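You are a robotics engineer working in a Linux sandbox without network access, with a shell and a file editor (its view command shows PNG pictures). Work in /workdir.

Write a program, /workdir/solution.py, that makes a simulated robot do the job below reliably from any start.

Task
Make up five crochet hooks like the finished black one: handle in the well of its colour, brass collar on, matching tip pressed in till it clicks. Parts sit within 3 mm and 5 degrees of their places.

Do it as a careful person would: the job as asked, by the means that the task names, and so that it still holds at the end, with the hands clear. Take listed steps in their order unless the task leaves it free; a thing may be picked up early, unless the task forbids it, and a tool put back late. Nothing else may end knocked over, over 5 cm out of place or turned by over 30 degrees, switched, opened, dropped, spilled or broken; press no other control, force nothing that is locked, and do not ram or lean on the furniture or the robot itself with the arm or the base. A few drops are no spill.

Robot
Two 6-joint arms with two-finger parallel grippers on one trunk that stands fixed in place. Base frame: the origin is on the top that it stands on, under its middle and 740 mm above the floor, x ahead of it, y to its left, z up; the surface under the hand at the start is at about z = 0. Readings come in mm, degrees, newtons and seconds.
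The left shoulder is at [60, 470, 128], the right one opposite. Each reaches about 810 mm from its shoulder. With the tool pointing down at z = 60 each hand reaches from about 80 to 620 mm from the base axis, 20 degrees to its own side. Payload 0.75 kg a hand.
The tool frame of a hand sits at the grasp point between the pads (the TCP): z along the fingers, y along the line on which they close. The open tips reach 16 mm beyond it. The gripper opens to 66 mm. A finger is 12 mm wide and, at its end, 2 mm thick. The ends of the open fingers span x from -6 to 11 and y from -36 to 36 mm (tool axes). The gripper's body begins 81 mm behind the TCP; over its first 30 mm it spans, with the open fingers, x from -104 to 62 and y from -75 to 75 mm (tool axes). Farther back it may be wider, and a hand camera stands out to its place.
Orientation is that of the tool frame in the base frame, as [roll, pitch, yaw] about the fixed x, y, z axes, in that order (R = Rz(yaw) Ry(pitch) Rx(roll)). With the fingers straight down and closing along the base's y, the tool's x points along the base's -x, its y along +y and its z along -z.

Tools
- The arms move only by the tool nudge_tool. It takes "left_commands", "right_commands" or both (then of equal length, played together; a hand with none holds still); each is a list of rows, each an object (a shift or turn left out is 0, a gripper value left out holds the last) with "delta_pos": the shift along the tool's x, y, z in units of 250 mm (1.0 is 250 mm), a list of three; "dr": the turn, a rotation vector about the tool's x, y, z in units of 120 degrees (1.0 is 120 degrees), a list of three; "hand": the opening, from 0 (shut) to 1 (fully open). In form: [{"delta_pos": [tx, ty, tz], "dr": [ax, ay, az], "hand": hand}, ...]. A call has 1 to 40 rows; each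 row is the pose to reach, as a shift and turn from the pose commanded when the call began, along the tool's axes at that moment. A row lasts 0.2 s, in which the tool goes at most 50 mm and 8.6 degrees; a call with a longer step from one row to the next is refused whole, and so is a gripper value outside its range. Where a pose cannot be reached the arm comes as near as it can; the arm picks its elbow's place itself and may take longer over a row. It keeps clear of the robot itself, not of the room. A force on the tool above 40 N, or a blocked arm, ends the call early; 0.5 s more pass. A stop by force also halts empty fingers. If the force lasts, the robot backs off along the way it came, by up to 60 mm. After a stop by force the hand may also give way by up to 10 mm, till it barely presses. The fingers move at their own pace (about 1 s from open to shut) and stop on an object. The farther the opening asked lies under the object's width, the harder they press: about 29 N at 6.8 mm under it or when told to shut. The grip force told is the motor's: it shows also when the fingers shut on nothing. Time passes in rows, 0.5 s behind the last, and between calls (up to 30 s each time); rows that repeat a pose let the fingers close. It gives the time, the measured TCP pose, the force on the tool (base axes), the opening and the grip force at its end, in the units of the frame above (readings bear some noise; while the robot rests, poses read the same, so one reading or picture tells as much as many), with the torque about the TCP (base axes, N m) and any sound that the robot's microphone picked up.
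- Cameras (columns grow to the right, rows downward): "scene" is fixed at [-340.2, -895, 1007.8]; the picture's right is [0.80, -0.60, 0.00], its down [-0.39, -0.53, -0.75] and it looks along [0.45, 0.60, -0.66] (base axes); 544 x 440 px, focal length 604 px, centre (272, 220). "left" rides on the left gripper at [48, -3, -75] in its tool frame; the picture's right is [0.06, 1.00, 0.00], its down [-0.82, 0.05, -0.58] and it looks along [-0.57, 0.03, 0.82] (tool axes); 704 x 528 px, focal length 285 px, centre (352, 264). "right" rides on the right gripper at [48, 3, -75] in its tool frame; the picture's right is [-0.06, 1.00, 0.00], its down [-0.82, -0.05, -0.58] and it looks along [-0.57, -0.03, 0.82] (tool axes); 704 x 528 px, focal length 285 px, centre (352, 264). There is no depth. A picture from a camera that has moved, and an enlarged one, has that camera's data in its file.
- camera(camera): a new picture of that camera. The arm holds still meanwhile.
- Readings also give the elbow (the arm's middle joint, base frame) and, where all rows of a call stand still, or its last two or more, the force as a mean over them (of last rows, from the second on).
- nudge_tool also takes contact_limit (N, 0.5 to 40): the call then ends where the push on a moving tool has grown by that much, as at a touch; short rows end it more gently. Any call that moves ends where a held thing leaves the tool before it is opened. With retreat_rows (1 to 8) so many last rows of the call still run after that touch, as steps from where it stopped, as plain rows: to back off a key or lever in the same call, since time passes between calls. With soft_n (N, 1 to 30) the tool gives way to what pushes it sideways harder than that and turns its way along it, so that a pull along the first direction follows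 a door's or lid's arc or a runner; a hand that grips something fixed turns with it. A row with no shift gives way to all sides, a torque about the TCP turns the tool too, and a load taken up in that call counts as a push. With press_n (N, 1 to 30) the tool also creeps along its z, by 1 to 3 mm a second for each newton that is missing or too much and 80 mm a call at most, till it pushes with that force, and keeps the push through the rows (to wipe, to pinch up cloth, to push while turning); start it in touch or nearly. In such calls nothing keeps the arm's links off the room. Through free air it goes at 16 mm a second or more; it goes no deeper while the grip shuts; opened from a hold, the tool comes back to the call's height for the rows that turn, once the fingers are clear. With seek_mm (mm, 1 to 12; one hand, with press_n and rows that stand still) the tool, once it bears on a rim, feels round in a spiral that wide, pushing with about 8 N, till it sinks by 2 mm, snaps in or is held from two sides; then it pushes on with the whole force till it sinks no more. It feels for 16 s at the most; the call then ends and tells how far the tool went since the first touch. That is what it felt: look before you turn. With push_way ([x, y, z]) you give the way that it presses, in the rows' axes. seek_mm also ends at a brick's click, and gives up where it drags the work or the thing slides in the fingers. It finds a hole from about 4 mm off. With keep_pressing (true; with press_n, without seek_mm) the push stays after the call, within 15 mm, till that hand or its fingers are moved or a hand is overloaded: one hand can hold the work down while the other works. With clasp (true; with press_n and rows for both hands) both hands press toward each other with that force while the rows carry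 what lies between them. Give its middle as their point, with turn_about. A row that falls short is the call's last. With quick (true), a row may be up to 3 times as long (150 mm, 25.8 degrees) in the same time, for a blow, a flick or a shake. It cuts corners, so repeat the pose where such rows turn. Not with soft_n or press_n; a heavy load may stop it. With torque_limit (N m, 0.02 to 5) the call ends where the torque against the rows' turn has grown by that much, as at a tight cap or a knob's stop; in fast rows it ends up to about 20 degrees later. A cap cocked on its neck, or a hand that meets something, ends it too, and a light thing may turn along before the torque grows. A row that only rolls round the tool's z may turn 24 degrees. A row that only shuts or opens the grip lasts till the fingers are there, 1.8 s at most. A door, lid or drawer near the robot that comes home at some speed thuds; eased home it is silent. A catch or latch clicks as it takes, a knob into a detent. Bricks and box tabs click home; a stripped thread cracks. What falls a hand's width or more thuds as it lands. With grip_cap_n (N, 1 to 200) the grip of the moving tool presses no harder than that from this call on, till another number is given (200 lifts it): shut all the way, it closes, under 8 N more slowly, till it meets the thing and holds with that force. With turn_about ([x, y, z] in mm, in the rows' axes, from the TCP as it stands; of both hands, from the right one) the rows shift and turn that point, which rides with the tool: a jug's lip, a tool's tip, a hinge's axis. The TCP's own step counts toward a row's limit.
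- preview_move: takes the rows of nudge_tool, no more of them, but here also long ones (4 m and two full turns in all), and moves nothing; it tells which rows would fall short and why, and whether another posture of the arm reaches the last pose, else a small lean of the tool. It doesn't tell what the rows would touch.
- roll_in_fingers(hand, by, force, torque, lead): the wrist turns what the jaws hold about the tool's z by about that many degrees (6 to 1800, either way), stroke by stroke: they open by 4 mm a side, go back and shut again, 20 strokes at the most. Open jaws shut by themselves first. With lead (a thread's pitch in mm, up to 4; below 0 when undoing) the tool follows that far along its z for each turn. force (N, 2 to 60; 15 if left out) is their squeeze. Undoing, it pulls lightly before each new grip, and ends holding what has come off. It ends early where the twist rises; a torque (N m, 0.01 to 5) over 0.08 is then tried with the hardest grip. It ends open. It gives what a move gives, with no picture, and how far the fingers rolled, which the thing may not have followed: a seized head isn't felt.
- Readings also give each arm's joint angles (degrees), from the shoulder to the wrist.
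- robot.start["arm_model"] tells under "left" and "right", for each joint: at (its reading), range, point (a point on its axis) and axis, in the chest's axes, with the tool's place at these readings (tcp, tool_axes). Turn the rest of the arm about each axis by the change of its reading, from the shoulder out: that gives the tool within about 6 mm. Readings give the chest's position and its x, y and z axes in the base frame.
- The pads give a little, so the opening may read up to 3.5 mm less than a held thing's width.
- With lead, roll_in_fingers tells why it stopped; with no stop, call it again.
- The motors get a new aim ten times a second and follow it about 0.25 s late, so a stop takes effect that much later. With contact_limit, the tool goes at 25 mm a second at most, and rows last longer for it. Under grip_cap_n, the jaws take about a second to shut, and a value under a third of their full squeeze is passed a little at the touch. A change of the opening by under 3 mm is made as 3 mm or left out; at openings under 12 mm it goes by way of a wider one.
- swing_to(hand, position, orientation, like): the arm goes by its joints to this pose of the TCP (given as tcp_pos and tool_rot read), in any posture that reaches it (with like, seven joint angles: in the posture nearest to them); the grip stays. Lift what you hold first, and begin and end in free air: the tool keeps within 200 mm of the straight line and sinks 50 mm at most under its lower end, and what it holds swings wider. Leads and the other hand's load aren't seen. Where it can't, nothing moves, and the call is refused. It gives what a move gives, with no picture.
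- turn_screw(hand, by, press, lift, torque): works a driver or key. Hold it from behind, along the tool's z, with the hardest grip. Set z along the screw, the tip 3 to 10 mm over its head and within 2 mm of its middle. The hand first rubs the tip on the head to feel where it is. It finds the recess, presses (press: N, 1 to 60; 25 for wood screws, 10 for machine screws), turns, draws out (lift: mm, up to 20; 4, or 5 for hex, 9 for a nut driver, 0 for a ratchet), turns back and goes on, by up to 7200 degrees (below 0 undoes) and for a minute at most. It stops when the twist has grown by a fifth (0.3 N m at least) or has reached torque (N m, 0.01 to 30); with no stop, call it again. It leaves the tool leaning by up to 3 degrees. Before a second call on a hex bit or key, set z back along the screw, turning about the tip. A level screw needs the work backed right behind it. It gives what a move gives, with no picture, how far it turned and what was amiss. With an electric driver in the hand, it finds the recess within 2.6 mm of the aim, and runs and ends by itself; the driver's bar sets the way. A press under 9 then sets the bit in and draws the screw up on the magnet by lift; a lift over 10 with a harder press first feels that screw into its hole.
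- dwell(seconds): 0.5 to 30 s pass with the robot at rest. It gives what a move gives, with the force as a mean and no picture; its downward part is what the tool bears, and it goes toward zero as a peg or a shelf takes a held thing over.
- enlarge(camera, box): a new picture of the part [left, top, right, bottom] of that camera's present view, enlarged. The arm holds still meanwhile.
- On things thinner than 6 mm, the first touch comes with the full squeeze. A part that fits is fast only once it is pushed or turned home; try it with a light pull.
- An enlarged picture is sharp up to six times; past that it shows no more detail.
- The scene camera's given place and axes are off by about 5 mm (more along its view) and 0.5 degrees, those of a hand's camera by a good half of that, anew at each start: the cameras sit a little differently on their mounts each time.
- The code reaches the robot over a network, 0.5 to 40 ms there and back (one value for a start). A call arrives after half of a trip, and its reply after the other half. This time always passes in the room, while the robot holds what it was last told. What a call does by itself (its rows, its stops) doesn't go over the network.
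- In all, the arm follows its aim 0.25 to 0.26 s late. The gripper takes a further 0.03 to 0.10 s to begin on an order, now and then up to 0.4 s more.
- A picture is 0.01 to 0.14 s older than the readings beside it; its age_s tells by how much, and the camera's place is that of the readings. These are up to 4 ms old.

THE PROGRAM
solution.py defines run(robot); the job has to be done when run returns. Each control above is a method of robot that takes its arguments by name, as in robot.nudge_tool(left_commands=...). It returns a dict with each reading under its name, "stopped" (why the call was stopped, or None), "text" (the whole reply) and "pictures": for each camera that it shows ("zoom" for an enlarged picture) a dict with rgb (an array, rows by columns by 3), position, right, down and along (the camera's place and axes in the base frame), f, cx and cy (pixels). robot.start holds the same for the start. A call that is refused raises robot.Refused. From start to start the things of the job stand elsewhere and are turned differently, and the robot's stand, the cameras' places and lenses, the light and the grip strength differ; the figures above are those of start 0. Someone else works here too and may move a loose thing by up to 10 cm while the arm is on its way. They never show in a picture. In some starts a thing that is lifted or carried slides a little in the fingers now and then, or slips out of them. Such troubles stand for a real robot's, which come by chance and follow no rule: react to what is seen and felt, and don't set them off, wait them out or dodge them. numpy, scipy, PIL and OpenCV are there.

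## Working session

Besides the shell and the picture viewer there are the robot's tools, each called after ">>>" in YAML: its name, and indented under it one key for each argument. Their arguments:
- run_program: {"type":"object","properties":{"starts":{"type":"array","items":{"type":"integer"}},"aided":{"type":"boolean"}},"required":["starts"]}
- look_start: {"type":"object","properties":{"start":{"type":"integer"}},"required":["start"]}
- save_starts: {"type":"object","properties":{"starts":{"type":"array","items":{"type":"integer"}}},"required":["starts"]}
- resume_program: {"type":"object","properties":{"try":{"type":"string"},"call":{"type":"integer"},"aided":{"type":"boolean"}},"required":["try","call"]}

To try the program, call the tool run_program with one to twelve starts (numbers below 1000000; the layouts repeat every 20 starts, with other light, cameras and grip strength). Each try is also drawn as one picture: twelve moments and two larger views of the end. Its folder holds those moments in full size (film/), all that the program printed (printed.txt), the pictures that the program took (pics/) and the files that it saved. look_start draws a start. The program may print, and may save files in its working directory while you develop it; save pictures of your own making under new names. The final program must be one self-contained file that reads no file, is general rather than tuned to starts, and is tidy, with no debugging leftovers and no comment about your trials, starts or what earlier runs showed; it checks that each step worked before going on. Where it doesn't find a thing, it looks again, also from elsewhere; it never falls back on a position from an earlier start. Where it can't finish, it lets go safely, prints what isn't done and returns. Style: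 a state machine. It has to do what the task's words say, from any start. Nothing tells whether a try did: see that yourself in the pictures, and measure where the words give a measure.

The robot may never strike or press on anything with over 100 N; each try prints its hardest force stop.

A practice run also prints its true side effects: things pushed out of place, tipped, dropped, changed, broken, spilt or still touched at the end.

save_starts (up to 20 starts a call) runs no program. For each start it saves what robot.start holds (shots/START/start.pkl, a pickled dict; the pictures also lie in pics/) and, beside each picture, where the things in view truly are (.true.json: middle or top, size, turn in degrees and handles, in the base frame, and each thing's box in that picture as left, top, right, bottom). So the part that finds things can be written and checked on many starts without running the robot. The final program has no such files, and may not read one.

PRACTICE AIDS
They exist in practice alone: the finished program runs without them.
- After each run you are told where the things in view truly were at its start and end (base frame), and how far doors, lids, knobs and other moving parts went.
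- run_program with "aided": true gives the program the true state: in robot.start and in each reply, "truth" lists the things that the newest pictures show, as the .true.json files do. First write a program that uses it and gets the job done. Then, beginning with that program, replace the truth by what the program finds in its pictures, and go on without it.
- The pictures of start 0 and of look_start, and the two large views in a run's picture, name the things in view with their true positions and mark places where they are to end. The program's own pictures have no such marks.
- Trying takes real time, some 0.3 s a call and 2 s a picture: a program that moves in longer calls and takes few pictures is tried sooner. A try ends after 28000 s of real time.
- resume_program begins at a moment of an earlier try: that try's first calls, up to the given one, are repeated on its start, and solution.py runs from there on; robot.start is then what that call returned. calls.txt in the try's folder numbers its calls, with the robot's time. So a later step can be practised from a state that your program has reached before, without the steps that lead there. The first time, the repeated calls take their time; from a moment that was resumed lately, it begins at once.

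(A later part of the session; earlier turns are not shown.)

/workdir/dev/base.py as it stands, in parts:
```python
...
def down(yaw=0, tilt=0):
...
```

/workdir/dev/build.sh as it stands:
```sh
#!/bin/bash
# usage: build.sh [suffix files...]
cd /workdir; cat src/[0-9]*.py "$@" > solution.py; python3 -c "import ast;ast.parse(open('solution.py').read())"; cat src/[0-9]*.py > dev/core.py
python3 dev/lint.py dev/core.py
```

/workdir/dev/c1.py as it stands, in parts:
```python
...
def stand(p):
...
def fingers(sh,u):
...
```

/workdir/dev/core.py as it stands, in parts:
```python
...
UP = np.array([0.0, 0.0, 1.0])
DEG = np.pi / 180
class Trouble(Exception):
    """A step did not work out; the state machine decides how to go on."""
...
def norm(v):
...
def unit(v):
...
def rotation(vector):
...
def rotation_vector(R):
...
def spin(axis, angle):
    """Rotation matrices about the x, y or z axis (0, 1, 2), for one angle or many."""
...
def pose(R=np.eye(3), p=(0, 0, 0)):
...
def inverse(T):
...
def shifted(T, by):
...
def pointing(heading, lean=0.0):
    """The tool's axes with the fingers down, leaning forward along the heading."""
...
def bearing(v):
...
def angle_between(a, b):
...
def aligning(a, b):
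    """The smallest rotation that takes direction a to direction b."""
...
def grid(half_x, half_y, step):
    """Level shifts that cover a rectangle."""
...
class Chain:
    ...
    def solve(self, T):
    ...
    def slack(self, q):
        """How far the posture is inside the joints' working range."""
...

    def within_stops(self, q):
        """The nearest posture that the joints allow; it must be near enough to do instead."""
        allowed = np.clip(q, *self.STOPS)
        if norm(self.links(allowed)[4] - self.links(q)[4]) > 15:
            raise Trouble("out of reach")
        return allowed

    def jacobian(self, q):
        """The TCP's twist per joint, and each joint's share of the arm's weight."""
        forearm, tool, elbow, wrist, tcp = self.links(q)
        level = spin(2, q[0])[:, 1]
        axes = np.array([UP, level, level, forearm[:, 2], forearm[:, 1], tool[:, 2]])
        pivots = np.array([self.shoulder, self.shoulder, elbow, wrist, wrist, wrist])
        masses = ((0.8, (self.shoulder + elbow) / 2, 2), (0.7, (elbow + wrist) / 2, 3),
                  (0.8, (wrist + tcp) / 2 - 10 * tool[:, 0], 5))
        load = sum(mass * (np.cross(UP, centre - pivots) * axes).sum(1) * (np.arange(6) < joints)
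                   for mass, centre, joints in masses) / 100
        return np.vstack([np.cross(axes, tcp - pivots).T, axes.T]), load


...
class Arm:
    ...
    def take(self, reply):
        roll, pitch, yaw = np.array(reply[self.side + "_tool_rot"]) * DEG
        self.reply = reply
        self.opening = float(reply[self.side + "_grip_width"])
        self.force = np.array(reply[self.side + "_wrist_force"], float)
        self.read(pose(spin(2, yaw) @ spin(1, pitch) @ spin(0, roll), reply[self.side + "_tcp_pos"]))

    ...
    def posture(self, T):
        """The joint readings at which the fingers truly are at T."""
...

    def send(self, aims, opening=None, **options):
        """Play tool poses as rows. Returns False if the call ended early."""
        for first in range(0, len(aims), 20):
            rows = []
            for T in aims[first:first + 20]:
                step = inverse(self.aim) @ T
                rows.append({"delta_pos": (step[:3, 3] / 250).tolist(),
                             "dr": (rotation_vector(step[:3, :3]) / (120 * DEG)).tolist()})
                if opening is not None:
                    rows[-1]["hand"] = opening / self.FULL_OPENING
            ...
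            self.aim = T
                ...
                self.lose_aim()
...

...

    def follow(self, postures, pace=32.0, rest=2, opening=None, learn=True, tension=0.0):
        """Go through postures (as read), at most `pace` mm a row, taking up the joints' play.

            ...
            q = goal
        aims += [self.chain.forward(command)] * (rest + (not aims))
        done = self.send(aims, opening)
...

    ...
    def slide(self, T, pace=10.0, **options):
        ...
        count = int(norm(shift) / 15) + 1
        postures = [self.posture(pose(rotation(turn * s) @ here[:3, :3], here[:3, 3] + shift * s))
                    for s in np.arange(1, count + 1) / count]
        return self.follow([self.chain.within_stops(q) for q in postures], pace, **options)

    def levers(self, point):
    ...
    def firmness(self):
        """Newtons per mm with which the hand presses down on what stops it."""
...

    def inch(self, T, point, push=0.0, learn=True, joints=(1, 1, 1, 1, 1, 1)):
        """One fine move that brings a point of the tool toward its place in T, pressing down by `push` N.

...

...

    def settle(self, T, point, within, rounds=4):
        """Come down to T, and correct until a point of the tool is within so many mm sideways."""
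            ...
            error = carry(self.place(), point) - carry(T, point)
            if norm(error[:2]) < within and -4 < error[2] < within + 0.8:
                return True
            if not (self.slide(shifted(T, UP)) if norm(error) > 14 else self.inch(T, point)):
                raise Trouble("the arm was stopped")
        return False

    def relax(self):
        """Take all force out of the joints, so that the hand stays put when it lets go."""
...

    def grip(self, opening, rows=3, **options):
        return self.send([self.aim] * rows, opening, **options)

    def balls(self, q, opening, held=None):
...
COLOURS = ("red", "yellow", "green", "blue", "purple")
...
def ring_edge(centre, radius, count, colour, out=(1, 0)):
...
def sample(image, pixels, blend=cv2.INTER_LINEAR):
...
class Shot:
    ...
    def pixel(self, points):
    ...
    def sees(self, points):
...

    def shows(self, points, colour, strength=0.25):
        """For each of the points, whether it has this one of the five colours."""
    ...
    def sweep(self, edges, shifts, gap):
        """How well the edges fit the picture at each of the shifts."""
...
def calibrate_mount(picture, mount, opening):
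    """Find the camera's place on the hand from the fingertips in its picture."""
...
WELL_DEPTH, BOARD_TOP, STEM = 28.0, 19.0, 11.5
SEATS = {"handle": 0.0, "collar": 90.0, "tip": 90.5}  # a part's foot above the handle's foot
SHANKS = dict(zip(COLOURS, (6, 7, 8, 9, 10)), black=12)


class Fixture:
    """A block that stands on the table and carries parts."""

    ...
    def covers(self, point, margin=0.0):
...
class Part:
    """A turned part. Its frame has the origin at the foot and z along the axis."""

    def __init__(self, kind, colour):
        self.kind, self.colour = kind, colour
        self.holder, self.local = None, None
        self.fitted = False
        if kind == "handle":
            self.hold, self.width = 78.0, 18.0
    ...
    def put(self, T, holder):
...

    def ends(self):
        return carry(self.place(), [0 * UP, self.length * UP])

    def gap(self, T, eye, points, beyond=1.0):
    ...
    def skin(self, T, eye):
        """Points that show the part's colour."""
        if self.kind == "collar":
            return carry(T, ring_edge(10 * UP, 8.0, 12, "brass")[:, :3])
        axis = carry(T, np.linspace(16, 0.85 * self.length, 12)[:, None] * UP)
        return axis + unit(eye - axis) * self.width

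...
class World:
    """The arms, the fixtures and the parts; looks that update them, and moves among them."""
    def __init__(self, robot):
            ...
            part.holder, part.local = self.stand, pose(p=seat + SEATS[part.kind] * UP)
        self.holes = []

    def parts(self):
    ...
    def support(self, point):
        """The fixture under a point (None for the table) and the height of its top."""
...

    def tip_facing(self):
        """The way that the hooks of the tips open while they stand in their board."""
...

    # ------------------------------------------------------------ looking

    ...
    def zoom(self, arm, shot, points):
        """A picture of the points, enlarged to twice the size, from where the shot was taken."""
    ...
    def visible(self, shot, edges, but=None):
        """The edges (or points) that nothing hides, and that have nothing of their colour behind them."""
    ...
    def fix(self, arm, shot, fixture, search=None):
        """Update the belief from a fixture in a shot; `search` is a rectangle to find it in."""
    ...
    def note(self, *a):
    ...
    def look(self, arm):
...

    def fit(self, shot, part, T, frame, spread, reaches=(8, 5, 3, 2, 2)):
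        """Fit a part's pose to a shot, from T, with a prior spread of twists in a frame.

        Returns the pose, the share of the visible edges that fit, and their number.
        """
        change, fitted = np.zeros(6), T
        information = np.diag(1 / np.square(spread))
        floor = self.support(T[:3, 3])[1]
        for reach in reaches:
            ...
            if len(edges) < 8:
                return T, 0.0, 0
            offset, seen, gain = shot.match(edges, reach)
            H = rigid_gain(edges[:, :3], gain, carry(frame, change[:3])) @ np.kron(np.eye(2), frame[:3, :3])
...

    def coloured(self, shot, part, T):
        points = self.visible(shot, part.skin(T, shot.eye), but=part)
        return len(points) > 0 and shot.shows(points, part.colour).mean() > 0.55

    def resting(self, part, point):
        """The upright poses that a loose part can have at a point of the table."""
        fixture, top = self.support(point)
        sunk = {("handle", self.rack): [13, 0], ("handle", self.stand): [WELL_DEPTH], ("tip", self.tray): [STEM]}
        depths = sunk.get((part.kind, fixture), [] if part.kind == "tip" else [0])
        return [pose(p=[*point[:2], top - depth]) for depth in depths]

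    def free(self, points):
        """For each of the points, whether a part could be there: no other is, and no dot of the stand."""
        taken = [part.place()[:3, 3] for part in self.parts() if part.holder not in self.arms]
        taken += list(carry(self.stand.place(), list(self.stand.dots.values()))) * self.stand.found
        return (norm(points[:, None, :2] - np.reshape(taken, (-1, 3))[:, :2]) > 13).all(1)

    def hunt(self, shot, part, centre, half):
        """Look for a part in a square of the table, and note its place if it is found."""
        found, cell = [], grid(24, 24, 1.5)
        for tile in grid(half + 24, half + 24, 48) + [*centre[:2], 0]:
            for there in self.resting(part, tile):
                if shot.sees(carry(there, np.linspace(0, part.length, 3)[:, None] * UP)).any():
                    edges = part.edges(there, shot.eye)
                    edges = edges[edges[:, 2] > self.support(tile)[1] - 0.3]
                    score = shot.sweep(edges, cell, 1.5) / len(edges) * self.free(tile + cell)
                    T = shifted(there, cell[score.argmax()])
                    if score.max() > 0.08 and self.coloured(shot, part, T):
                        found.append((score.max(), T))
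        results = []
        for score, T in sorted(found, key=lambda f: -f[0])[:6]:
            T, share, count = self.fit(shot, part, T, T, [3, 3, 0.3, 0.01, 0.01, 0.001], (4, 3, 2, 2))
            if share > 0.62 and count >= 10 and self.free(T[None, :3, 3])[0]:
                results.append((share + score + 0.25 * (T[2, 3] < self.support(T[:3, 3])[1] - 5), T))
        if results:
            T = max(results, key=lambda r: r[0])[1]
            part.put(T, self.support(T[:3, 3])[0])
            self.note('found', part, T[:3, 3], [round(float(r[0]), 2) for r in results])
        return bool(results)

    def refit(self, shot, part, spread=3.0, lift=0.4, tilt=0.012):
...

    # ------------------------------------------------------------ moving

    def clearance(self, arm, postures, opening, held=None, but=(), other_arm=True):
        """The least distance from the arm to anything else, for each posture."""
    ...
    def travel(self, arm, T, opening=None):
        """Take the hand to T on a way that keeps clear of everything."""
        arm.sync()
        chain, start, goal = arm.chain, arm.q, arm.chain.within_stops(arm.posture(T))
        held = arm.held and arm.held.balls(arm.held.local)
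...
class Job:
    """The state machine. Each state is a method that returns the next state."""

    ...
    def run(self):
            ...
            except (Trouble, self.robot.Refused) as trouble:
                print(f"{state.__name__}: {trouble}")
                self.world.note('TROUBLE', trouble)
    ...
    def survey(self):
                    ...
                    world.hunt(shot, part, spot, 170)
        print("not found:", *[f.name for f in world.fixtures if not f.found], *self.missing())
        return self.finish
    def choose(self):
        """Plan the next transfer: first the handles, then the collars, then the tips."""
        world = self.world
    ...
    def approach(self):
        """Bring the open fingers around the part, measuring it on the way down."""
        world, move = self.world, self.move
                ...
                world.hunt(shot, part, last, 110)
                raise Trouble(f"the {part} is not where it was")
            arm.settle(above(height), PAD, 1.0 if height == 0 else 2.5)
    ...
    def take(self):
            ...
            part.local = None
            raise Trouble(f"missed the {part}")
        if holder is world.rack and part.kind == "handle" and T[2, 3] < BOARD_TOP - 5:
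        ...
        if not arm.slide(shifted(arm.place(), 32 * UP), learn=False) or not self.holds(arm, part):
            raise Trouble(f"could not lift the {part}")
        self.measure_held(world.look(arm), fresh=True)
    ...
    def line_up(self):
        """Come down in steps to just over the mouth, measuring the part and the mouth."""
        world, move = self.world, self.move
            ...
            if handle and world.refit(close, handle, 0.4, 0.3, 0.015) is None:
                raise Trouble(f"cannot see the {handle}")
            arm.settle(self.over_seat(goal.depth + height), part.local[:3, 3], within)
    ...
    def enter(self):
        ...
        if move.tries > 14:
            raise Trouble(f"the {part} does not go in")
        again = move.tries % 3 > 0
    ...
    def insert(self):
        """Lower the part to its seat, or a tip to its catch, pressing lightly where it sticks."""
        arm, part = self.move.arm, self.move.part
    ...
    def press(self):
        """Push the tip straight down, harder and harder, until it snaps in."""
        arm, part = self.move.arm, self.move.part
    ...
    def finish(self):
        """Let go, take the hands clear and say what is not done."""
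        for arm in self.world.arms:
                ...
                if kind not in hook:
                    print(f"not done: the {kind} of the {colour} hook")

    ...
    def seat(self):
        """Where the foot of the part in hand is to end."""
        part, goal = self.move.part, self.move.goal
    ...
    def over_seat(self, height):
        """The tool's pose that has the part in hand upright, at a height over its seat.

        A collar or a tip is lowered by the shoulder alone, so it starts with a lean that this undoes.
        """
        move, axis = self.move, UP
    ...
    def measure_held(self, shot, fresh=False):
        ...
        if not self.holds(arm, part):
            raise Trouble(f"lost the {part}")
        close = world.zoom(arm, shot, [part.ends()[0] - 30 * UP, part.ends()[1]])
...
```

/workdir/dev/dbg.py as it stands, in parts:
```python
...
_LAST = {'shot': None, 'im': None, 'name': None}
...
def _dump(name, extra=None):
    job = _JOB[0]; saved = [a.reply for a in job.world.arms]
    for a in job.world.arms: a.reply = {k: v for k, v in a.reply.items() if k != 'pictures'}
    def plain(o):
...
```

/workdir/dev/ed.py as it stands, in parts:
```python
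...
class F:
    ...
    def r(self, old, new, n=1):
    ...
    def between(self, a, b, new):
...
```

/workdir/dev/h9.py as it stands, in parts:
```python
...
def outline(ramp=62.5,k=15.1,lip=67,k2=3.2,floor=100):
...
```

```bash
cd /workdir; cp -r src dev/src_023; cd dev; python3 - <<'E'
from ed import *
with F('20') as f:
    f.between("    def within_stops(self, q):","    def jacobian","")
    f.r("""        self.force = np.array(reply[self.side + "_wrist_force"], float)
""","")
    f.r("""    def send(self, aims,""","""    def reach(self, T):
        \"\"\"The posture for T. Where the joints' stops forbid it, the hand leans outward.\"\"\"
        across = unit(np.cross(T[:3, 3] - self.chain.shoulder, UP))
        for lean in np.arange(0, 45, 1.5) * DEG:
            q = self.posture(pose(rotation(across * lean) @ T[:3, :3], T[:3, 3]))
            allowed = np.clip(q, *self.chain.STOPS)
            if np.abs(allowed - q)[:5].max() < 0.2 * DEG:
                return allowed
        raise Trouble("out of reach")

    def send(self, aims,""")
    f.r("""        postures = [self.posture(pose(rotation(turn * s) @ here[:3, :3], here[:3, 3] + shift * s))
                    for s in np.arange(1, count + 1) / count]
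        return self.follow([self.chain.within_stops(q) for q in postures], pace, **options)
""","""        return self.follow([self.reach(pose(rotation(turn * s) @ here[:3, :3], here[:3, 3] + shift * s))
                            for s in np.arange(1, count + 1) / count], pace, **options)

    def rise(self, by):
        return self.slide(shifted(self.place(), by * UP), learn=False)
""")
    f.between("    def inch(self","    def settle",'''    def inch(self, T, point, push=None, joints=(1, 1, 1, 1, 1, 1)):
        """One fine move that brings a point of the tool toward its place in T.

        Every joint that moves adds its scatter, the more if it turns back, so few are used.
        With `push` it is a step down onto something, pressing by so many N more than the step does.
        """
        here, levers, sinking = self.place(), self.levers(point), push is not None
        error = np.r_[carry(T, point) - carry(here, point), rotation_vector(T[:3, :3] @ here[:3, :3].T)]
        sizes = norm((levers / self.TOLERANCE[:, None]).T)
        tolerance = self.TOLERANCE * [1, 1, 0.3 if sinking else 1, 1, 1, 1]
        A, b = levers / tolerance[:, None], error / tolerance

        def option(used):
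            B = A * used
            change = np.linalg.solve(B.T @ B + np.diag((0.05 * sizes) ** 2), B.T @ b)
            scatter = self.SCATTER * np.where(change * self.way > 0, 1, [1.2, 3, 1.5, 1.2, 1.2, 1])
            risk = sizes * np.hypot(scatter * used, 0.05 * change)
            return norm(A @ change - b) ** 2 + risk @ risk, change

        options = [option(np.array(used)) for used in itertools.product(*(range(1 + j) for j in joints))][1:]
        tension = 0.0
        if sinking:
            options = [(cost, change) for cost, change in options if change[1] > 0.04 * DEG] or options
            tension = -np.maximum(push - np.array([4, 0, 4, 4, 4, 4]), 0) * levers[2] / self.STIFFNESS
        change = min(options, key=lambda o: o[0])[1]
        return self.follow([np.clip(self.q + change, *self.chain.STOPS)], 6.0, learn=not sinking, tension=tension)

''')
    f.r("""            if not (self.slide(shifted(T, UP)) if norm(error) > 14 else self.inch(T, point)):
                raise Trouble("the arm was stopped")
        return False
""","""            far = norm(error) > 14 or norm(rotation_vector(T[:3, :3].T @ self.place()[:3, :3])) > 8 * DEG
            if not (self.slide(shifted(T, UP)) if far else self.inch(T, point)):
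                raise Trouble("the arm was stopped")
""")
    f.r("""-4 < error[2] < within + 0.8:
                return True
""","""-4 < error[2] < within + 0.8:
                return
""")
    f.r("def follow(self, postures, pace=32.0, rest=2, opening","def follow(self, postures, pace=32.0, opening")
    f.r("* (rest + (not aims))","* (2 + (not aims))")
    f.r("""    def grip(self, opening, rows=3, **options):
        return self.send([self.aim] * rows, opening, **options)
""","""    def grip(self, opening):
        self.send([self.aim] * 4, opening)
""")
with F('30') as f:
    f.r("def shows(self, points, colour, strength=0.25):","def shows(self, points, colour, strength):")
with F('40') as f:
    f.r("""SHANKS = dict(zip(COLOURS, (6, 7, 8, 9, 10)), black=12)
""","""SHANKS = dict(zip(COLOURS, (6, 7, 8, 9, 10)), black=12)
AROUND = np.linspace(0.3, 99.5 * DEG, 14)
NOTCH = np.r_[np.c_[AROUND, 60.2 - 15 * np.cos(AROUND)], [(AROUND[-1], 64.1), (AROUND[-1], 65.4)],
              np.c_[AROUND, 66.25 - 3.3 * np.cos(AROUND)][::-2]]  # half the outline on a tip: angle and height
""")
    f.r('''"""A turned part. Its frame has the origin at the foot and z along the axis."""''','''"""A turned part. Its frame has the origin at the foot, z along the axis and x out of a tip's notch."""''')
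    f.r("""        self.holder, self.local = None, None
        self.fitted = False
""","""        self.holder = self.local = self.last = None
        self.fitted, self.facing_known = False, kind != "tip"
        self.setbacks = self.pressings = 0
""")
    f.r("""    def ends(self):
        return carry(self.place(), [0 * UP, self.length * UP])
""","""    def lose(self):
        self.last, self.holder, self.local = self.middle(), None, None
        self.facing_known, self.pressings = self.kind != "tip", 0

    def ends(self):
        return carry(self.place(), [0 * UP, self.length * UP])

    def middle(self):
        return self.ends().mean(0)

    def upright(self):
        return self.place()[2, 2] > 0.8

    def on_side(self):
        \"\"\"The pose in which the part lies along x, with its middle over the origin.\"\"\"
        slope = (7.5 - self.width / 2) / 53.5 if self.kind == "tip" else 0.0
        R = spin(1, np.pi / 2 + slope)
        return pose(R, (self.profile[:, 1].max() - 24 * slope) * UP - R[:, 2] * self.length / 2)
""")
    f.r("""        if self.kind == "collar":
            return carry(T, ring_edge(10 * UP, 8.0, 12, "brass")[:, :3])
        axis = carry(T, np.linspace(16, 0.85 * self.length, 12)[:, None] * UP)
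""","""        if self.kind == "collar" and T[2, 2] > 0.8:
            return carry(T, ring_edge(10 * UP, 8.0, 12, "brass")[:, :3])
        axis = carry(T, np.linspace(0.2, 0.85, 12)[:, None] * self.length * UP)
""")
with F('50') as f:
    f.r("""        self.holes = []
""","""        self.blanks = []  # places where something only looked like a part
""")
    f.between("    def tip_facing","    # ------------------------------------------------------------ looking",'''    def face_tips(self):
        """Tips that stand as delivered have their notches along their board, by the side they are on."""
        tips = [tip for tip in self.tips.values() if tip.holder is self.tray and tip.upright()]
        side = sum(tip.local[1, 3] for tip in tips)
        for tip in tips:
            tip.local, tip.facing_known = pose(spin(2, 0 if side > 0 else np.pi), tip.local[:3, 3]), True

''')
    f.between("    def coloured","    # ------------------------------------------------------------ moving",'''    def coloured(self, shot, part, T):
        points = self.visible(shot, part.skin(T, shot.eye), but=part)
        return len(points) > 0 and shot.shows(points, part.colour, 0.12 if part.kind == "collar" else 0.22).mean() > 0.55

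    def resting(self, part, point, lying):
        """The poses that a loose part can have at a point of the table."""
        fixture, top = self.support(point)
        sunk = {("handle", self.rack): [13, 0], ("handle", self.stand): [WELL_DEPTH], ("tip", self.tray): [STEM]}
        depths = sunk.get((part.kind, fixture), [] if part.kind == "tip" else [0])
        turns = np.arange(0, 180 if part.kind == "collar" else 360, 10) * DEG if lying else []
        return ([pose(p=[*point[:2], top - depth]) for depth in depths]
                + [pose(spin(2, turn), [*point[:2], top]) @ part.on_side() for turn in turns])

    def free(self, part, points):
        """For each of the points, whether the part could be there, or something else explains the place."""
        taken = [other.middle() for other in self.parts() if other.holder not in self.arms] + self.blanks
        if self.stand.found:
            marks = [*self.stand.dots.values(), *(self.stand.wells.values() if part.kind == "collar" else [])]
            taken += list(carry(self.stand.place(), marks))
        return (norm(points[:, None, :2] - np.reshape(taken, (-1, 3))[:, :2]) > 13).all(1)

    def fit_resting(self, shot, part, T, shift, reaches):
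        """Fit the pose of a part that stands or lies on something; it may be off by about `shift`."""
        if T[2, 2] > 0.8:
            T = pose(aligning(T[:3, 2], UP) @ T[:3, :3], T[:3, 3])
            pivot, spread = T[:3, 3], [shift, shift, 0.4, 0.012, 0.012, 0.001]
        else:
            pivot, spread = carry(T, part.length / 2 * UP), [shift, shift, 0.4, 0.012, 0.012, 0.04 * shift]
        fitted, share, count = self.fit(shot, part, T, pose(p=pivot), spread, reaches)
        return shifted(fitted, (pivot - carry(fitted @ inverse(T), pivot)) * UP), share, count

    def hunt(self, shot, part, centre, half, lying=True, on=None):
        """Look for a part in a square of the table, or only on one fixture, and note its place if found."""
        found, cell, sharp = [], grid(24, 24, 1.5), shot.focal > 400
        for tile in grid(half + 24, half + 24, 48) + [*centre[:2], 0]:
            top = self.support(tile)[1]
            room = tile + cell + (top + 8) * UP
            if on and not on.covers(tile) or not shot.sees(room[::40]).any():
                continue
            tinted = shot.shows(room, part.colour, 0.12).any()
            for there in self.resting(part, tile, lying and tinted):
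                edges = part.edges(there, shot.eye)
                edges = edges[edges[:, 2] > top - 0.3]
                score = shot.sweep(edges, cell, 1.5) / len(edges) * self.free(part, room)
                T = shifted(there, cell[score.argmax()])
                if score.max() > 0.08 and self.coloured(shot, part, T):
                    found.append((score.max(), T))
        results = []
        for score, T in sorted(found, key=lambda f: -f[0])[:12]:
            T, share, count = self.fit_resting(shot, part, T, 3.0, (8, 5, 3, 3) if sharp else (4, 3, 2, 2))
            if share > 0.62 and count >= 12 and self.free(part, carry(T, [part.length / 2 * UP]))[0]:
                results.append((share + score + 0.25 * (T[2, 3] < self.support(T[:3, 3])[1] - 5), T))
        if results:
            T = max(results, key=lambda r: r[0])[1]
            part.put(T, self.support(carry(T, part.length / 2 * UP))[0])
            self.note('found', part, part.middle(), T[:3, 2], [round(float(r[0]), 2) for r in results])
        return bool(results)

    def refit(self, shot, part, shift):
        """Measure a resting part anew. Returns False if the picture shows that it is not there."""
        reaches = (16, 10, 6, 4, 3) if shot.focal > 400 else (8, 5, 3, 2, 2)
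        T, share, count = self.fit_resting(shot, part, part.place(), shift, reaches)
        if share > 0.48:
            part.put(T, part.holder)
        return share > 0.48 or count < 0

    def refit_held(self, shot, part, pads, fresh):
        """Measure how a part sits between the pads, where it may have slid or tilted."""
        T = part.place()
        spread = np.array([2, 0.5, 2, 0.01, {"handle": 0.08, "collar": 0.03, "tip": 0.04}[part.kind], 0.01])
        best = 0.4 if fresh else self.fit(shot, part, T, pads, spread / 100, (3,))[1]
        if best > 0.7:
            return
        best, slides = max(best + 0.1, 0.5), (0, 5, -5, 10) + (15, 20, 25) * (part.kind != "collar")
        for tilt, slide in itertools.product((0, 10, -10, 20, -20, 30, -30), slides):
            start = pads @ pose(spin(1, tilt * DEG)) @ inverse(pads) @ T @ pose(p=-slide * UP)
            fitted, share, count = self.fit(shot, part, start, pads, spread, (20, 12, 7, 4, 3))
            merit = share * min(count / 14, 1) - 0.002 * (abs(tilt) + abs(slide))
            if merit > best:
                best = merit
                part.put(fitted, part.holder)
            if best > 0.8:
                break

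    def find_notch(self, shot, tip):
        """Measure which way the notch of a tip faces, from the sharp steps along its outline."""
        T, radius = tip.place(), tip.width / 2
        eye, turns = bearing(carry(inverse(T), shot.eye)), np.arange(-180, 180, 1.5) * DEG
        across = unit(np.gradient(NOTCH * [radius, 1], axis=0)[:, ::-1] * [1, -1]) / [radius, 1]
        tones = []
        for gap in (-0.6, -0.2, 0.2, 0.6):
            half = NOTCH + gap * across
            angle, height = np.r_[half, half * [-1, 1]].T[..., None, None]
            angle, height = angle + turns[:, None], height + np.linspace(-1.5, 1.5, 7)
            points = np.stack(np.broadcast_arrays(radius * np.cos(angle), radius * np.sin(angle), height), -1)
            tones.append(np.log(sample(shot.rgb, shot.pixel(carry(T, points))) + 12))
        steps = norm(np.diff(tones, axis=0))
        sharp = np.nan_to_num(2.5 * steps[1] - 1.25 * (steps[0] + steps[2])).clip(0, 1)
        score = (sharp * np.clip(4 * np.cos(angle - eye) - 1, 0, 1)).sum(0).max(1)
        turn = turns[score.argmax()]
        rival = score[np.cos(turns - turn) < np.cos(12 * DEG)].max()
        self.note('notch', tip, turn / DEG, score.max(), rival, eye / DEG)
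        if score.max() > max(5.0, 1.3 * rival):
            if abs(turn) > 5 * DEG or not tip.facing_known:
                tip.local = tip.local @ pose(spin(2, turn))
            tip.facing_known = True
        elif not tip.facing_known:
            tip.local = tip.local @ pose(spin(2, eye + np.pi))

''')
    f.r("arm.chain.within_stops(arm.posture(T))","arm.reach(T)")
    f.r("""        Returns the pose, the share of the visible edges that fit, and their number.
""","""        Returns the pose, the share of the visible edges that fit, and their number (-1 if it is hidden).
""")
    f.r("return T, 0.0, 0\n","return T, 0.0, -1\n")
    f.r("def fit(self, shot, part, T, frame, spread, reaches=(8, 5, 3, 2, 2)):","def fit(self, shot, part, T, frame, spread, reaches):")
    f.r("floor = self.support(T[:3, 3])[1]","floor = self.support(carry(T, part.length / 2 * UP))[1]")
E
cat > /workdir/src/60_job.py <<'E'

# ---------------------------------------------------------------- the job

PAD = np.array([2.9, 0.0, 11.0])  # where the pads hold a part, in the tool frame
DEPTHS = {"handle": WELL_DEPTH, "collar": 12.0, "tip": STEM}  # from a part's mouth down to its seat
CATCH = 4.3  # how far above its seat a tip rests before it is pressed
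TURNS = np.arange(0, 360, 15) * DEG
SURVEY = ((290, 150), (290, -450), (290, -130), (290, -290), (290, 10), (290, 290), (380, -450),
          (380, -130), (380, 150), (200, -130), (200, -400), (200, 150))
TABLE = tuple(itertools.product((140, 300, 460), range(-660, 530, 170)))
PATIENCE = 10  # setbacks with one part before it is left alone


class Goal:
    """Where a part goes: its seat on a fixture, how deep that lies, and its hook unless it is only parked."""

    def __init__(self, fixture, seat, depth, colour=None):
        self.fixture, self.seat, self.depth, self.colour = fixture, np.array(seat, float), depth, colour

    def place(self, turn=0.0):
        return self.fixture.place() @ pose(spin(2, turn), self.seat)

    def point(self):
        return self.place()[:3, 3]

    def turns(self, part):
        """How a part may be turned about its axis here: the notches all face like the black one."""
        return TURNS[:1] if self.colour and part.kind == "tip" else TURNS


class Move:
    """One transfer: an arm takes a part with a grasp (the tool's pose in the part's frame) to a goal."""

    def __init__(self, arm, part, grasp, goal, cost):
        self.arm, self.part, self.grasp, self.goal, self.cost = arm, part, grasp, goal, cost
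        self.opening = part.width + 17
        self.turn, self.tries = 0.0, 0


class Job:
    """The state machine. Each state is a method that returns the next state."""

    def __init__(self, robot):
        self.robot, self.world = robot, World(robot)
        self.hooks = {colour: {} for colour in COLOURS}
        self.spares = {kind: [] for kind in SEATS}  # places where parts have stood
        self.move = None
        self.troubles = 0

    def run(self):
        state = self.start
        while state:
            try:
                self.world.note('STATE', state.__name__, self.move and (self.move.arm.side, str(self.move.part)))
                state = state()
            except (Trouble, self.robot.Refused) as trouble:
                print(f"{state.__name__}: {trouble}")
                self.world.note('TROUBLE', trouble)
                self.troubles += 1
                state = self.recover if self.troubles < 60 else self.finish

    # ------------------------------------------------------------ states

    def start(self):
        """Find each camera's place on its hand."""
        for arm in self.world.arms:
            arm.mount, share = calibrate_mount(self.robot.start["pictures"][arm.side], arm.read_mount, arm.opening)
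            self.world.note('mount', share)
        return self.survey

    def survey(self):
        """Look from one spot after another until the stand and both boards are found, with their parts."""
        world = self.world
        for spot in SURVEY:
            arm, shot = self.look_at(spot)
            for fixture in (world.stand, world.tray, world.rack):
                if not fixture.found and world.fix(arm, shot, fixture, (np.array(spot), (130, 170))):
                    parts = [part for part in self.missing() if self.home(part) is fixture]
                    centre = fixture.place()[:3, 3]
                    close = parts and world.zoom(arm, shot, [centre + 40 * UP])
                    for part in parts:
                        world.hunt(close, part, centre, 130, False, fixture)
            if all(fixture.found for fixture in world.fixtures):
                world.face_tips()
                return self.choose
        print("not found:", ", ".join(fixture.name for fixture in world.fixtures if not fixture.found))
        return self.finish

    def search(self):
        """Look for a missing part where it was last, then farther and farther from there."""
        world, part = self.world, self.missing()[0]
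        last = (self.home(part).place()[:3, 3] if part.last is None else part.last)[:2]
        for spot in [last, *sorted(TABLE, key=lambda spot: norm(spot - last))]:
            arm, shot = self.look_at(spot)
            if world.hunt(world.zoom(arm, shot, [[*spot, 0]]), part, spot, 130):
                return self.choose
        print(f"cannot find the {part}")
        part.setbacks = PATIENCE
        return self.choose

    def choose(self):
        """Plan the next transfer: first the handles, then the collars, then the tips."""
        self.move = None
        if self.missing():
            return self.search
        for kind in SEATS:
            moves = []
            for part, goal in self.tasks(kind):
                moves += self.options(part, goal)
                if moves and kind != "handle":
                    break
            if moves:
                self.move = move = min(moves, key=lambda m: m.cost)
                self.world.note('plan', move.arm.side, move.part, move.goal.colour, move.cost, move.grasp[:3, 2])
                return self.approach
        return self.finish

    def approach(self):
        """Bring the open fingers around the part, measuring it on the way down."""
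        world, move = self.world, self.move
        arm, part = move.arm, move.part
        self.make_room(arm)
        top = part.length - part.hold + 5 if part.upright() else 15
        world.travel(arm, shifted(part.place() @ move.grasp, (top + 35) * UP), move.opening)
        for height in (top + 8, 6, 0):
            shot = world.look(arm)
            close = world.zoom(arm, shot, part.ends()) if part.kind == "tip" else shot
            if not world.refit(close, part, 3.0):
                known = part.facing_known
                part.lose()
                if not world.hunt(shot, part, part.last, 110):
                    world.blanks.append(part.last)
                elif norm(part.middle() - part.last) < 10:
                    part.facing_known = known and part.kind != "tip"
                raise Trouble(f"the {part} is not where it was")
            arm.settle(shifted(part.place() @ move.grasp, height * UP), PAD, 2.5 if height else 1.0)
        return self.take

    def take(self):
        """Shut the fingers and lift the part clear. A tip that is in its handle already is pressed again."""
        world, move = self.world, self.move
        arm, part = move.arm, move.part
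        arm.grip(0)
        if not part.width - 4 < arm.opening < part.width + 1.5:
            arm.grip(move.opening)
            raise Trouble(f"missed the {part}")
        spares = self.spares[part.kind]
        if part.holder is self.home(part) and part.upright():
            if all(norm(spare.seat - part.local[:3, 3]) > 15 for spare in spares):
                spares.append(Goal(part.holder, part.local[:3, 3], max(round(BOARD_TOP - part.local[2, 3], 1), 0)))
        local = inverse(arm.place()) @ part.place()
        R = aligning(local[:3, 2], local[:3, 2] * [1, 0, 1]) @ local[:3, :3]
        part.holder, part.local = arm, pose(R, carry(local, part.hold * UP) * [1, 0, 1] - part.hold * R[:, 2])
        arm.held, arm.heard, world.blanks = part, [], []
        if part.pressings:
            return self.press
        if not arm.rise(32):
            raise Trouble(f"could not lift the {part}")
        self.measure_held(fresh=True)
        return self.carry

    def carry(self):
        """Take the part over its mouth, or to a spare place if the way it is held does not suit."""
        move = self.move
        arm, part = move.arm, move.part
        grasp = inverse(part.local)
        suits = not move.goal.colour or part.facing_known or part.setbacks > 4
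        for goal in [move.goal] * suits + self.free_spares(part):
            cost, turn = min((self.strain(arm, part, goal.place(turn), grasp, 0), turn) for turn in goal.turns(part))
            if cost < np.inf:
                part.setbacks += goal is not move.goal
                move.goal, move.turn = goal, turn
                self.world.travel(arm, self.over_seat(goal.depth + 42))
                return self.line_up
        return self.lay_down

    def line_up(self):
        """Come down in steps to just over the mouth, measuring the part and the mouth."""
        world, move = self.world, self.move
        arm, part, goal = move.arm, move.part, move.goal
        for height in (20, 7):
            before = part.local
            close = self.measure_held()
            change = inverse(before) @ part.local
            if norm(change[:3, 3]) > 6 or norm(rotation_vector(change[:3, :3])) > 5 * DEG:
                raise Trouble(f"the {part} has moved in the fingers")
            handle = self.handle_below()
            if handle and not world.refit(close, handle, 0.4):
                raise Trouble(f"cannot see the {handle}")
            arm.settle(self.over_seat(goal.depth + height), part.local[:3, 3], 1.5)
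        world.look(arm)
        return self.enter if goal.depth > 3 else self.insert

    def enter(self):
        """Step down into the mouth. A part that lands on the rim is lifted and aimed anew, in a spiral."""
        move = self.move
        arm, part, depth = move.arm, move.part, move.goal.depth
        aside = 0.35 * np.sqrt(max(move.tries - 1, 0)) * spin(2, 2.4 * move.tries)[:, 0]
        arm.settle(shifted(self.over_seat(depth + 2), aside), part.local[:3, 3], 0.6, 6)
        push = 0
        for _ in range(8):
            self.world.note('left', part.place()[:3, 3] - self.seat(), 'enter', push, part.place()[:2, 2] / DEG)
            if self.height() < depth - 3.5:
                return self.insert
            if push > (6 if self.height() < depth - 1.7 else 0):
                break
            push += 3 * (not self.sink(np.clip(10 / arm.firmness(), 2.5, 6.5), aside, push))
        move.tries += 1
        if move.tries % 12 == 0:
            raise Trouble(f"the {part} does not go in")
        again = move.tries % 2
        arm.rise(depth + (7 if again else 30) - self.height())
        return self.enter if again else self.line_up

    def insert(self):
        """Lower the part to its seat, or a tip to its catch, pressing lightly where it sticks."""
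        arm, part = self.move.arm, self.move.part
        catches = part.kind == "tip" and self.move.goal.colour
        rest, push, aside = CATCH if catches else 0.4, 0, self.aside()
        for _ in range(24):
            left = self.height() - rest
            if left < 1 or push > 13:
                break
            step = min(left, 2.5 if push else np.clip(14 / arm.firmness(), 3.0, 7.0))
            push = max(push - 3, 0) if self.sink(step, aside, push) else push + 3
            self.world.note('left', part.place()[:3, 3] - self.seat(), push, part.place()[:2, 2] / DEG)
        if self.height() > rest + 4:
            raise Trouble(f"the {part} is stuck on its way in")
        return self.press if catches else self.release

    def press(self):
        """Push the tip straight down, harder and harder, until it snaps in."""
        arm, part = self.move.arm, self.move.part
        aside = self.aside()
        part.pressings += 1
        for push in (8, 12, 15, 18, 21, 24, 27, 27):
            if self.snapped() or self.height() < -12:
                break
            self.sink(1.0, aside, push)
            self.world.note('pressed', push, part.place()[:3, 3] - self.seat(), part.place()[:2, 2] / DEG, arm.heard)
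        return self.release

    def release(self):
        """Open the fingers and draw the hand up clear of the part."""
        move = self.move
        arm, part, goal = move.arm, move.part, move.goal
        loose = part.kind == "tip" and goal.colour and not self.snapped()
        there = pose(goal.place(move.turn)[:3, :3], self.seat() + CATCH * bool(loose) * UP)
        arm.relax()
        arm.grip(move.opening - 3)
        arm.held = None
        part.put(there, goal.fixture)
        arm.rise(part.length - part.hold + 25)
        return self.check

    def check(self):
        """See that the part sits in its place. A tip must also have snapped in."""
        world, move = self.world, self.move
        arm, part, goal = move.arm, move.part, move.goal
        shot = world.zoom(arm, world.look(arm), part.ends())
        if not world.refit(shot, part, 1.0 if goal.depth else 3.0) and not self.snapped():
            part.lose()
            raise Trouble(f"the {part} is not in its place")
        if goal.colour and part.kind == "tip" and not self.snapped():
            if part.pressings < 3:
                raise Trouble(f"the {part} has not snapped in")
            print(f"no snap was heard from the {part}")
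        if goal.colour:
            self.hooks[goal.colour][part.kind], part.fitted = part, True
        return self.choose

    def recover(self):
        """Get clear of the trouble, see what the hand still holds, and go on from there."""
        move = self.move
        if not move:
            for arm in self.world.arms:
                arm.rise(max(0, 230 - arm.place()[2, 3]))
            return self.choose if all(fixture.found for fixture in self.world.fixtures) else self.survey
        arm, part = move.arm, move.part
        part.setbacks += 1
        if arm.held:
            arm.grip(0)
            over_mouth = norm(self.aside()) < 5 and self.height() < move.goal.depth + 25
            if self.snapped() or not self.holds(arm) and over_mouth:
                return self.release
            if not self.holds(arm):
                arm.held = None
                part.lose()
            elif part.pressings:
                return self.release
        if not arm.held:
            self.move = None
        arm.rise(np.clip(200 - arm.place()[2, 3], 0, 35))
        if not arm.held:
            return self.choose
        self.measure_held()
        return self.carry if part.setbacks < PATIENCE and move.tries < 24 else self.lay_down

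    def lay_down(self):
        """Set the part in hand down on a clear spot of the table, to be taken anew."""
        part = self.move.part
        self.let_go(self.move.arm)
        raise Trouble(f"had to lay the {part} down")

    def finish(self):
        """Let go, take the hands clear and say what is not done."""
        for arm in self.world.arms:
            try:
                if arm.held:
                    self.let_go(arm)
                self.park(arm)
            except (Trouble, self.robot.Refused) as trouble:
                print(f"the {arm.side} hand is not parked: {trouble}")
        for colour, hook in self.hooks.items():
            for kind in SEATS:
                if kind not in hook:
                    print(f"not done: the {kind} of the {colour} hook")

    # ------------------------------------------------------------ planning

    def home(self, part):
        return self.world.rack if part.kind == "handle" else self.world.tray

    def missing(self):
        parts = (*self.world.handles.values(), *self.world.tips.values(), *self.world.collars)
        return [part for part in parts if part.local is None and part.setbacks < PATIENCE]

    def free_spares(self, part):
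        others = [other.place()[:3, 3] for other in self.world.parts() if other.holder not in self.world.arms]
        return [spare for spare in self.spares[part.kind] if norm(np.array(others) - spare.point()).min() > 15]

    def tasks(self, kind):
        """The parts of a kind that can go on next, each with its goal."""
        world = self.world
        for colour, hook in reversed(self.hooks.items()):
            if len(hook) == list(SEATS).index(kind):
                seat = world.stand.wells[colour] + (SEATS[kind] - WELL_DEPTH) * UP
                for part in {"handle": [world.handles[colour]], "collar": world.collars, "tip": [world.tips[colour]]}[kind]:
                    if not part.fitted and part.setbacks < PATIENCE:
                        yield part, Goal(world.stand, seat, DEPTHS[kind], colour)

    def options(self, part, goal):
        """The moves that take a part to its goal, or to a spare place from where it can get there."""
        arms = self.world.arms
        moves = [move for arm in arms for move in self.plan(arm, part, part.place(), goal)]
        for spare in self.free_spares(part) if min([m.cost for m in moves] + [np.inf]) > 7 else []:
            onward = [move.cost for arm in arms for move in self.plan(arm, part, spare.place(), goal)]
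            for arm in arms if onward else []:
                for move in self.plan(arm, part, part.place(), spare):
                    move.cost += 6 + min(onward)
                    moves.append(move)
        return moves

    def plan(self, arm, part, T, goal):
        """The easiest move, if there is any, by which an arm takes a part from pose T to the goal."""
        if max(norm(point[:2] - arm.chain.shoulder[:2]) for point in (T[:3, 3], goal.point())) > 760:
            return []
        if T[2, 2] > 0.8:
            leans = (0, 12, 22, 30, 36) if part.kind == "handle" else (0, 12, 22)
        else:
            leans = (-45, 45, -55, 55) if part.kind == "handle" or not goal.colour else ()
        ends = [np.eye(4)] + [pose(spin(0, np.pi), part.length * UP)] * (part.kind == "collar" and T[2, 2] < 0.8)
        best = []
        for lean in leans:
            if best and 2 * (lean / 22) ** 2 > best[0].cost:
                break
            grasps = [pose(R, part.hold * UP - R @ PAD) for R in pointing(TURNS, lean * DEG)]
            takes = np.array([[self.strain(arm, part, T @ end, grasp) for grasp in grasps] for end in ends])
            if takes.min() < np.inf:
                sets = np.array([self.strain(arm, part, goal.place(), grasp) for grasp in grasps])
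                costs = takes + (sets.min() if len(goal.turns(part)) > 1 else sets + 0.7 * np.cos(TURNS))
                end, turn = np.unravel_index(costs.argmin(), costs.shape)
                if costs.min() < (best[0].cost if best else np.inf):
                    best = [Move(arm, part, ends[end] @ grasps[turn], goal, costs.min())]
        return best

    def strain(self, arm, part, T, grasp, margin=1):
        """How awkward it is to work with a grasp on a part at pose T; infinite if it can't be done."""
        world, tool = self.world, T @ grasp
        if tool[2, 2] > -0.4 or abs(tool[2, 1]) > 0.15:
            return np.inf
        postures = np.array([arm.posture(shifted(tool, height * UP)) for height in (0, 14, 30, 48, 68)])
        if min(arm.chain.slack(q) for q in postures) < (margin - 1) * 4 * DEG:
            return np.inf
        near = [other for other in world.parts() if other is part or norm(other.place()[:2, 3] - T[:2, 3]) < 8]
        gap = world.clearance(arm, postures, part.width + 17, but=near, other_arm=False)
        if gap[0] < 2 * margin - 1.5 or gap[1:].min() < 3 * margin + 1:
            return np.inf
        elbow, (roll, pitch, turn) = postures[:, 2].min() / DEG, np.abs(postures[0, 3:]) / DEG
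        lean = angle_between(grasp[:3, 2], -UP) / DEG
        along_stand = world.stand.covers(T[:3, 3]) * (tool[:3, 1] @ world.stand.place()[:3, 1]) ** 4
        return (max(0, 14 - gap[1:].min()) * 0.6 + (max(0, 60 - elbow) / 14) ** 2 + (roll / 45) ** 2
                + max(0, 35 - pitch) / 8 + (turn / 110) ** 2 + (lean / 22) ** 2 + 2 * along_stand)

    # ------------------------------------------------------------ shared moves

    def look_at(self, spot):
        """Look down on a spot of the table with the nearer hand."""
        world = self.world
        arm = world.left if spot[1] > 0 else world.right
        heading = bearing(np.array(spot) - arm.chain.shoulder[:2])
        for back in range(0, 400, 20):
            T = pose(pointing(heading, min(back, 150) / 10 * DEG), [*spot, 260] - back * spin(2, heading)[:, 0])
            if arm.chain.slack(arm.posture(T)) > 0:
                break
        self.make_room(arm)
        world.travel(arm, T, arm.FULL_OPENING)
        return arm, world.look(arm)

    def park(self, arm):
        home = arm.chain.shoulder * [0, 1.1, 0] + [330, 0, 270]
        if norm(arm.place()[:3, 3] - home) > 40:
            self.world.travel(arm, pose(pointing(0), home))

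    def make_room(self, arm):
        self.park(self.world.arms[arm is self.world.left])

    def let_go(self, arm):
        """Lower what a hand holds onto a clear spot of the table until it rests, then open and rise."""
        world, part = self.world, arm.held
        spots = [pose(pointing(angle), arm.chain.shoulder * [1, 1, 0] + reach * spin(2, angle)[:, 0] + 30 * UP)
                 for angle in np.arange(-60, 61, 10) * DEG for reach in (250, 320, 390)]
        room = world.clearance(arm, np.array([arm.reach(shifted(T, 110 * UP)) for T in spots]), 40,
                               [(0, 0, 60, 40), (0, 0, 110, 30)])
        spot = max(zip(spots, room), key=lambda s: min(s[1], 0) - 0.02 * norm(s[0][:2, 3] - [300, -150]))[0]
        world.travel(arm, shifted(spot, 110 * UP))
        for _ in range(24):
            height = arm.place()[2, 3]
            if not arm.rise(-6) or height - arm.place()[2, 3] < 2:
                break
        arm.relax()
        arm.grip(part.width + 17)
        arm.held = None
        part.lose()
        arm.rise(80)

    # ------------------------------------------------------------ the part in hand

    @staticmethod
    def holds(arm):
        return arm.opening > 1.5

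    def snapped(self):
        move = self.move
        return move.part.kind == "tip" and any("snap" in sound or "click" in sound for sound in move.arm.heard)

    def handle_below(self):
        part, goal = self.move.part, self.move.goal
        return self.hooks[goal.colour]["handle"] if goal.colour and part.kind != "handle" else None

    def seat(self):
        """Where the foot of the part in hand is to end."""
        handle, goal = self.handle_below(), self.move.goal
        return handle.ends()[1] - goal.depth * UP if handle else goal.point()

    def height(self):
        return self.move.part.place()[2, 3] - self.seat()[2]

    def aside(self):
        return (self.move.part.place()[:3, 3] - self.seat()) * [1, 1, 0]

    def over_seat(self, height):
        """The tool's pose that has the part in hand upright, at a height over its seat.

        A collar or a tip is lowered by the shoulder alone, so it starts with a lean that this undoes.
        """
        move, axis = self.move, UP
        if move.part.kind != "handle":
            out = (self.seat() - move.arm.chain.shoulder) * [1, 1, 0]
            axis = UP - out * (min(height, move.goal.depth + 2) - 3) / (out @ out)
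        R = aligning(UP, axis) @ move.goal.place(move.turn)[:3, :3]
        return pose(R, self.seat() + height * UP) @ inverse(move.part.local)

    def sink(self, step, aside, push):
        """Lower the part by a step, keeping its foot so far aside from the seat. False if it stalls."""
        arm, part, height = self.move.arm, self.move.part, self.height()
        joints = (1, 1, 1, 1, 1, 1) if part.kind == "handle" else (1, 1, 0, 1, 1, 0)
        free = arm.inch(shifted(self.over_seat(height - step), aside), part.local[:3, 3], push, joints)
        if not self.holds(arm) or not free:
            raise Trouble(f"the hand with the {part} was stopped")
        return height - self.height() > 0.3 * step

    def measure_held(self, fresh=False):
        """Measure how the part sits in the fingers. Returns the enlarged shot."""
        world, arm, part = self.world, self.move.arm, self.move.part
        if not self.holds(arm):
            raise Trouble(f"lost the {part}")
        foot, top = part.ends()
        close = world.zoom(arm, world.look(arm), [foot + 30 * unit(foot - top), top])
        world.refit_held(close, part, arm.place() @ pose(p=PAD), fresh)
        if part.kind == "tip":
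            world.find_notch(close, part)
        world.note('held', part, carry(part.local, part.hold * UP), part.local[:3, 2])
        return close


def run(robot):
    Job(robot).run()
E
python3 - <<'E'
from ed import *
with F('/workdir/dev/dbg.py') as f:
    f.r("'F', self.force,","'F', np.array(rep[self.side + '_wrist_force']),")
    f.between("_MOVES = []","import sys, types","")
    f.r("pickle.dump(_MOVES, open('moves.pkl', 'wb')); ","")
    f.r("""        cv2.imwrite(_LAST['name'], _LAST['im'])
""","""        _LAST['dirty'] = True
""")
    f.r("""    if _LAST['shot'] is not shot:
""","""    if _LAST['shot'] is not shot:
        _flush()
""")
    f.r("def _canvas(shot):","""def _flush():
    if _LAST.pop('dirty', None): cv2.imwrite(_LAST['name'], _LAST['im'])
def _canvas(shot):""")
    f.r("    finally: ","    finally: _flush(); ")
E
./build.sh dev/dbg.py
```

```text
(no output)
```

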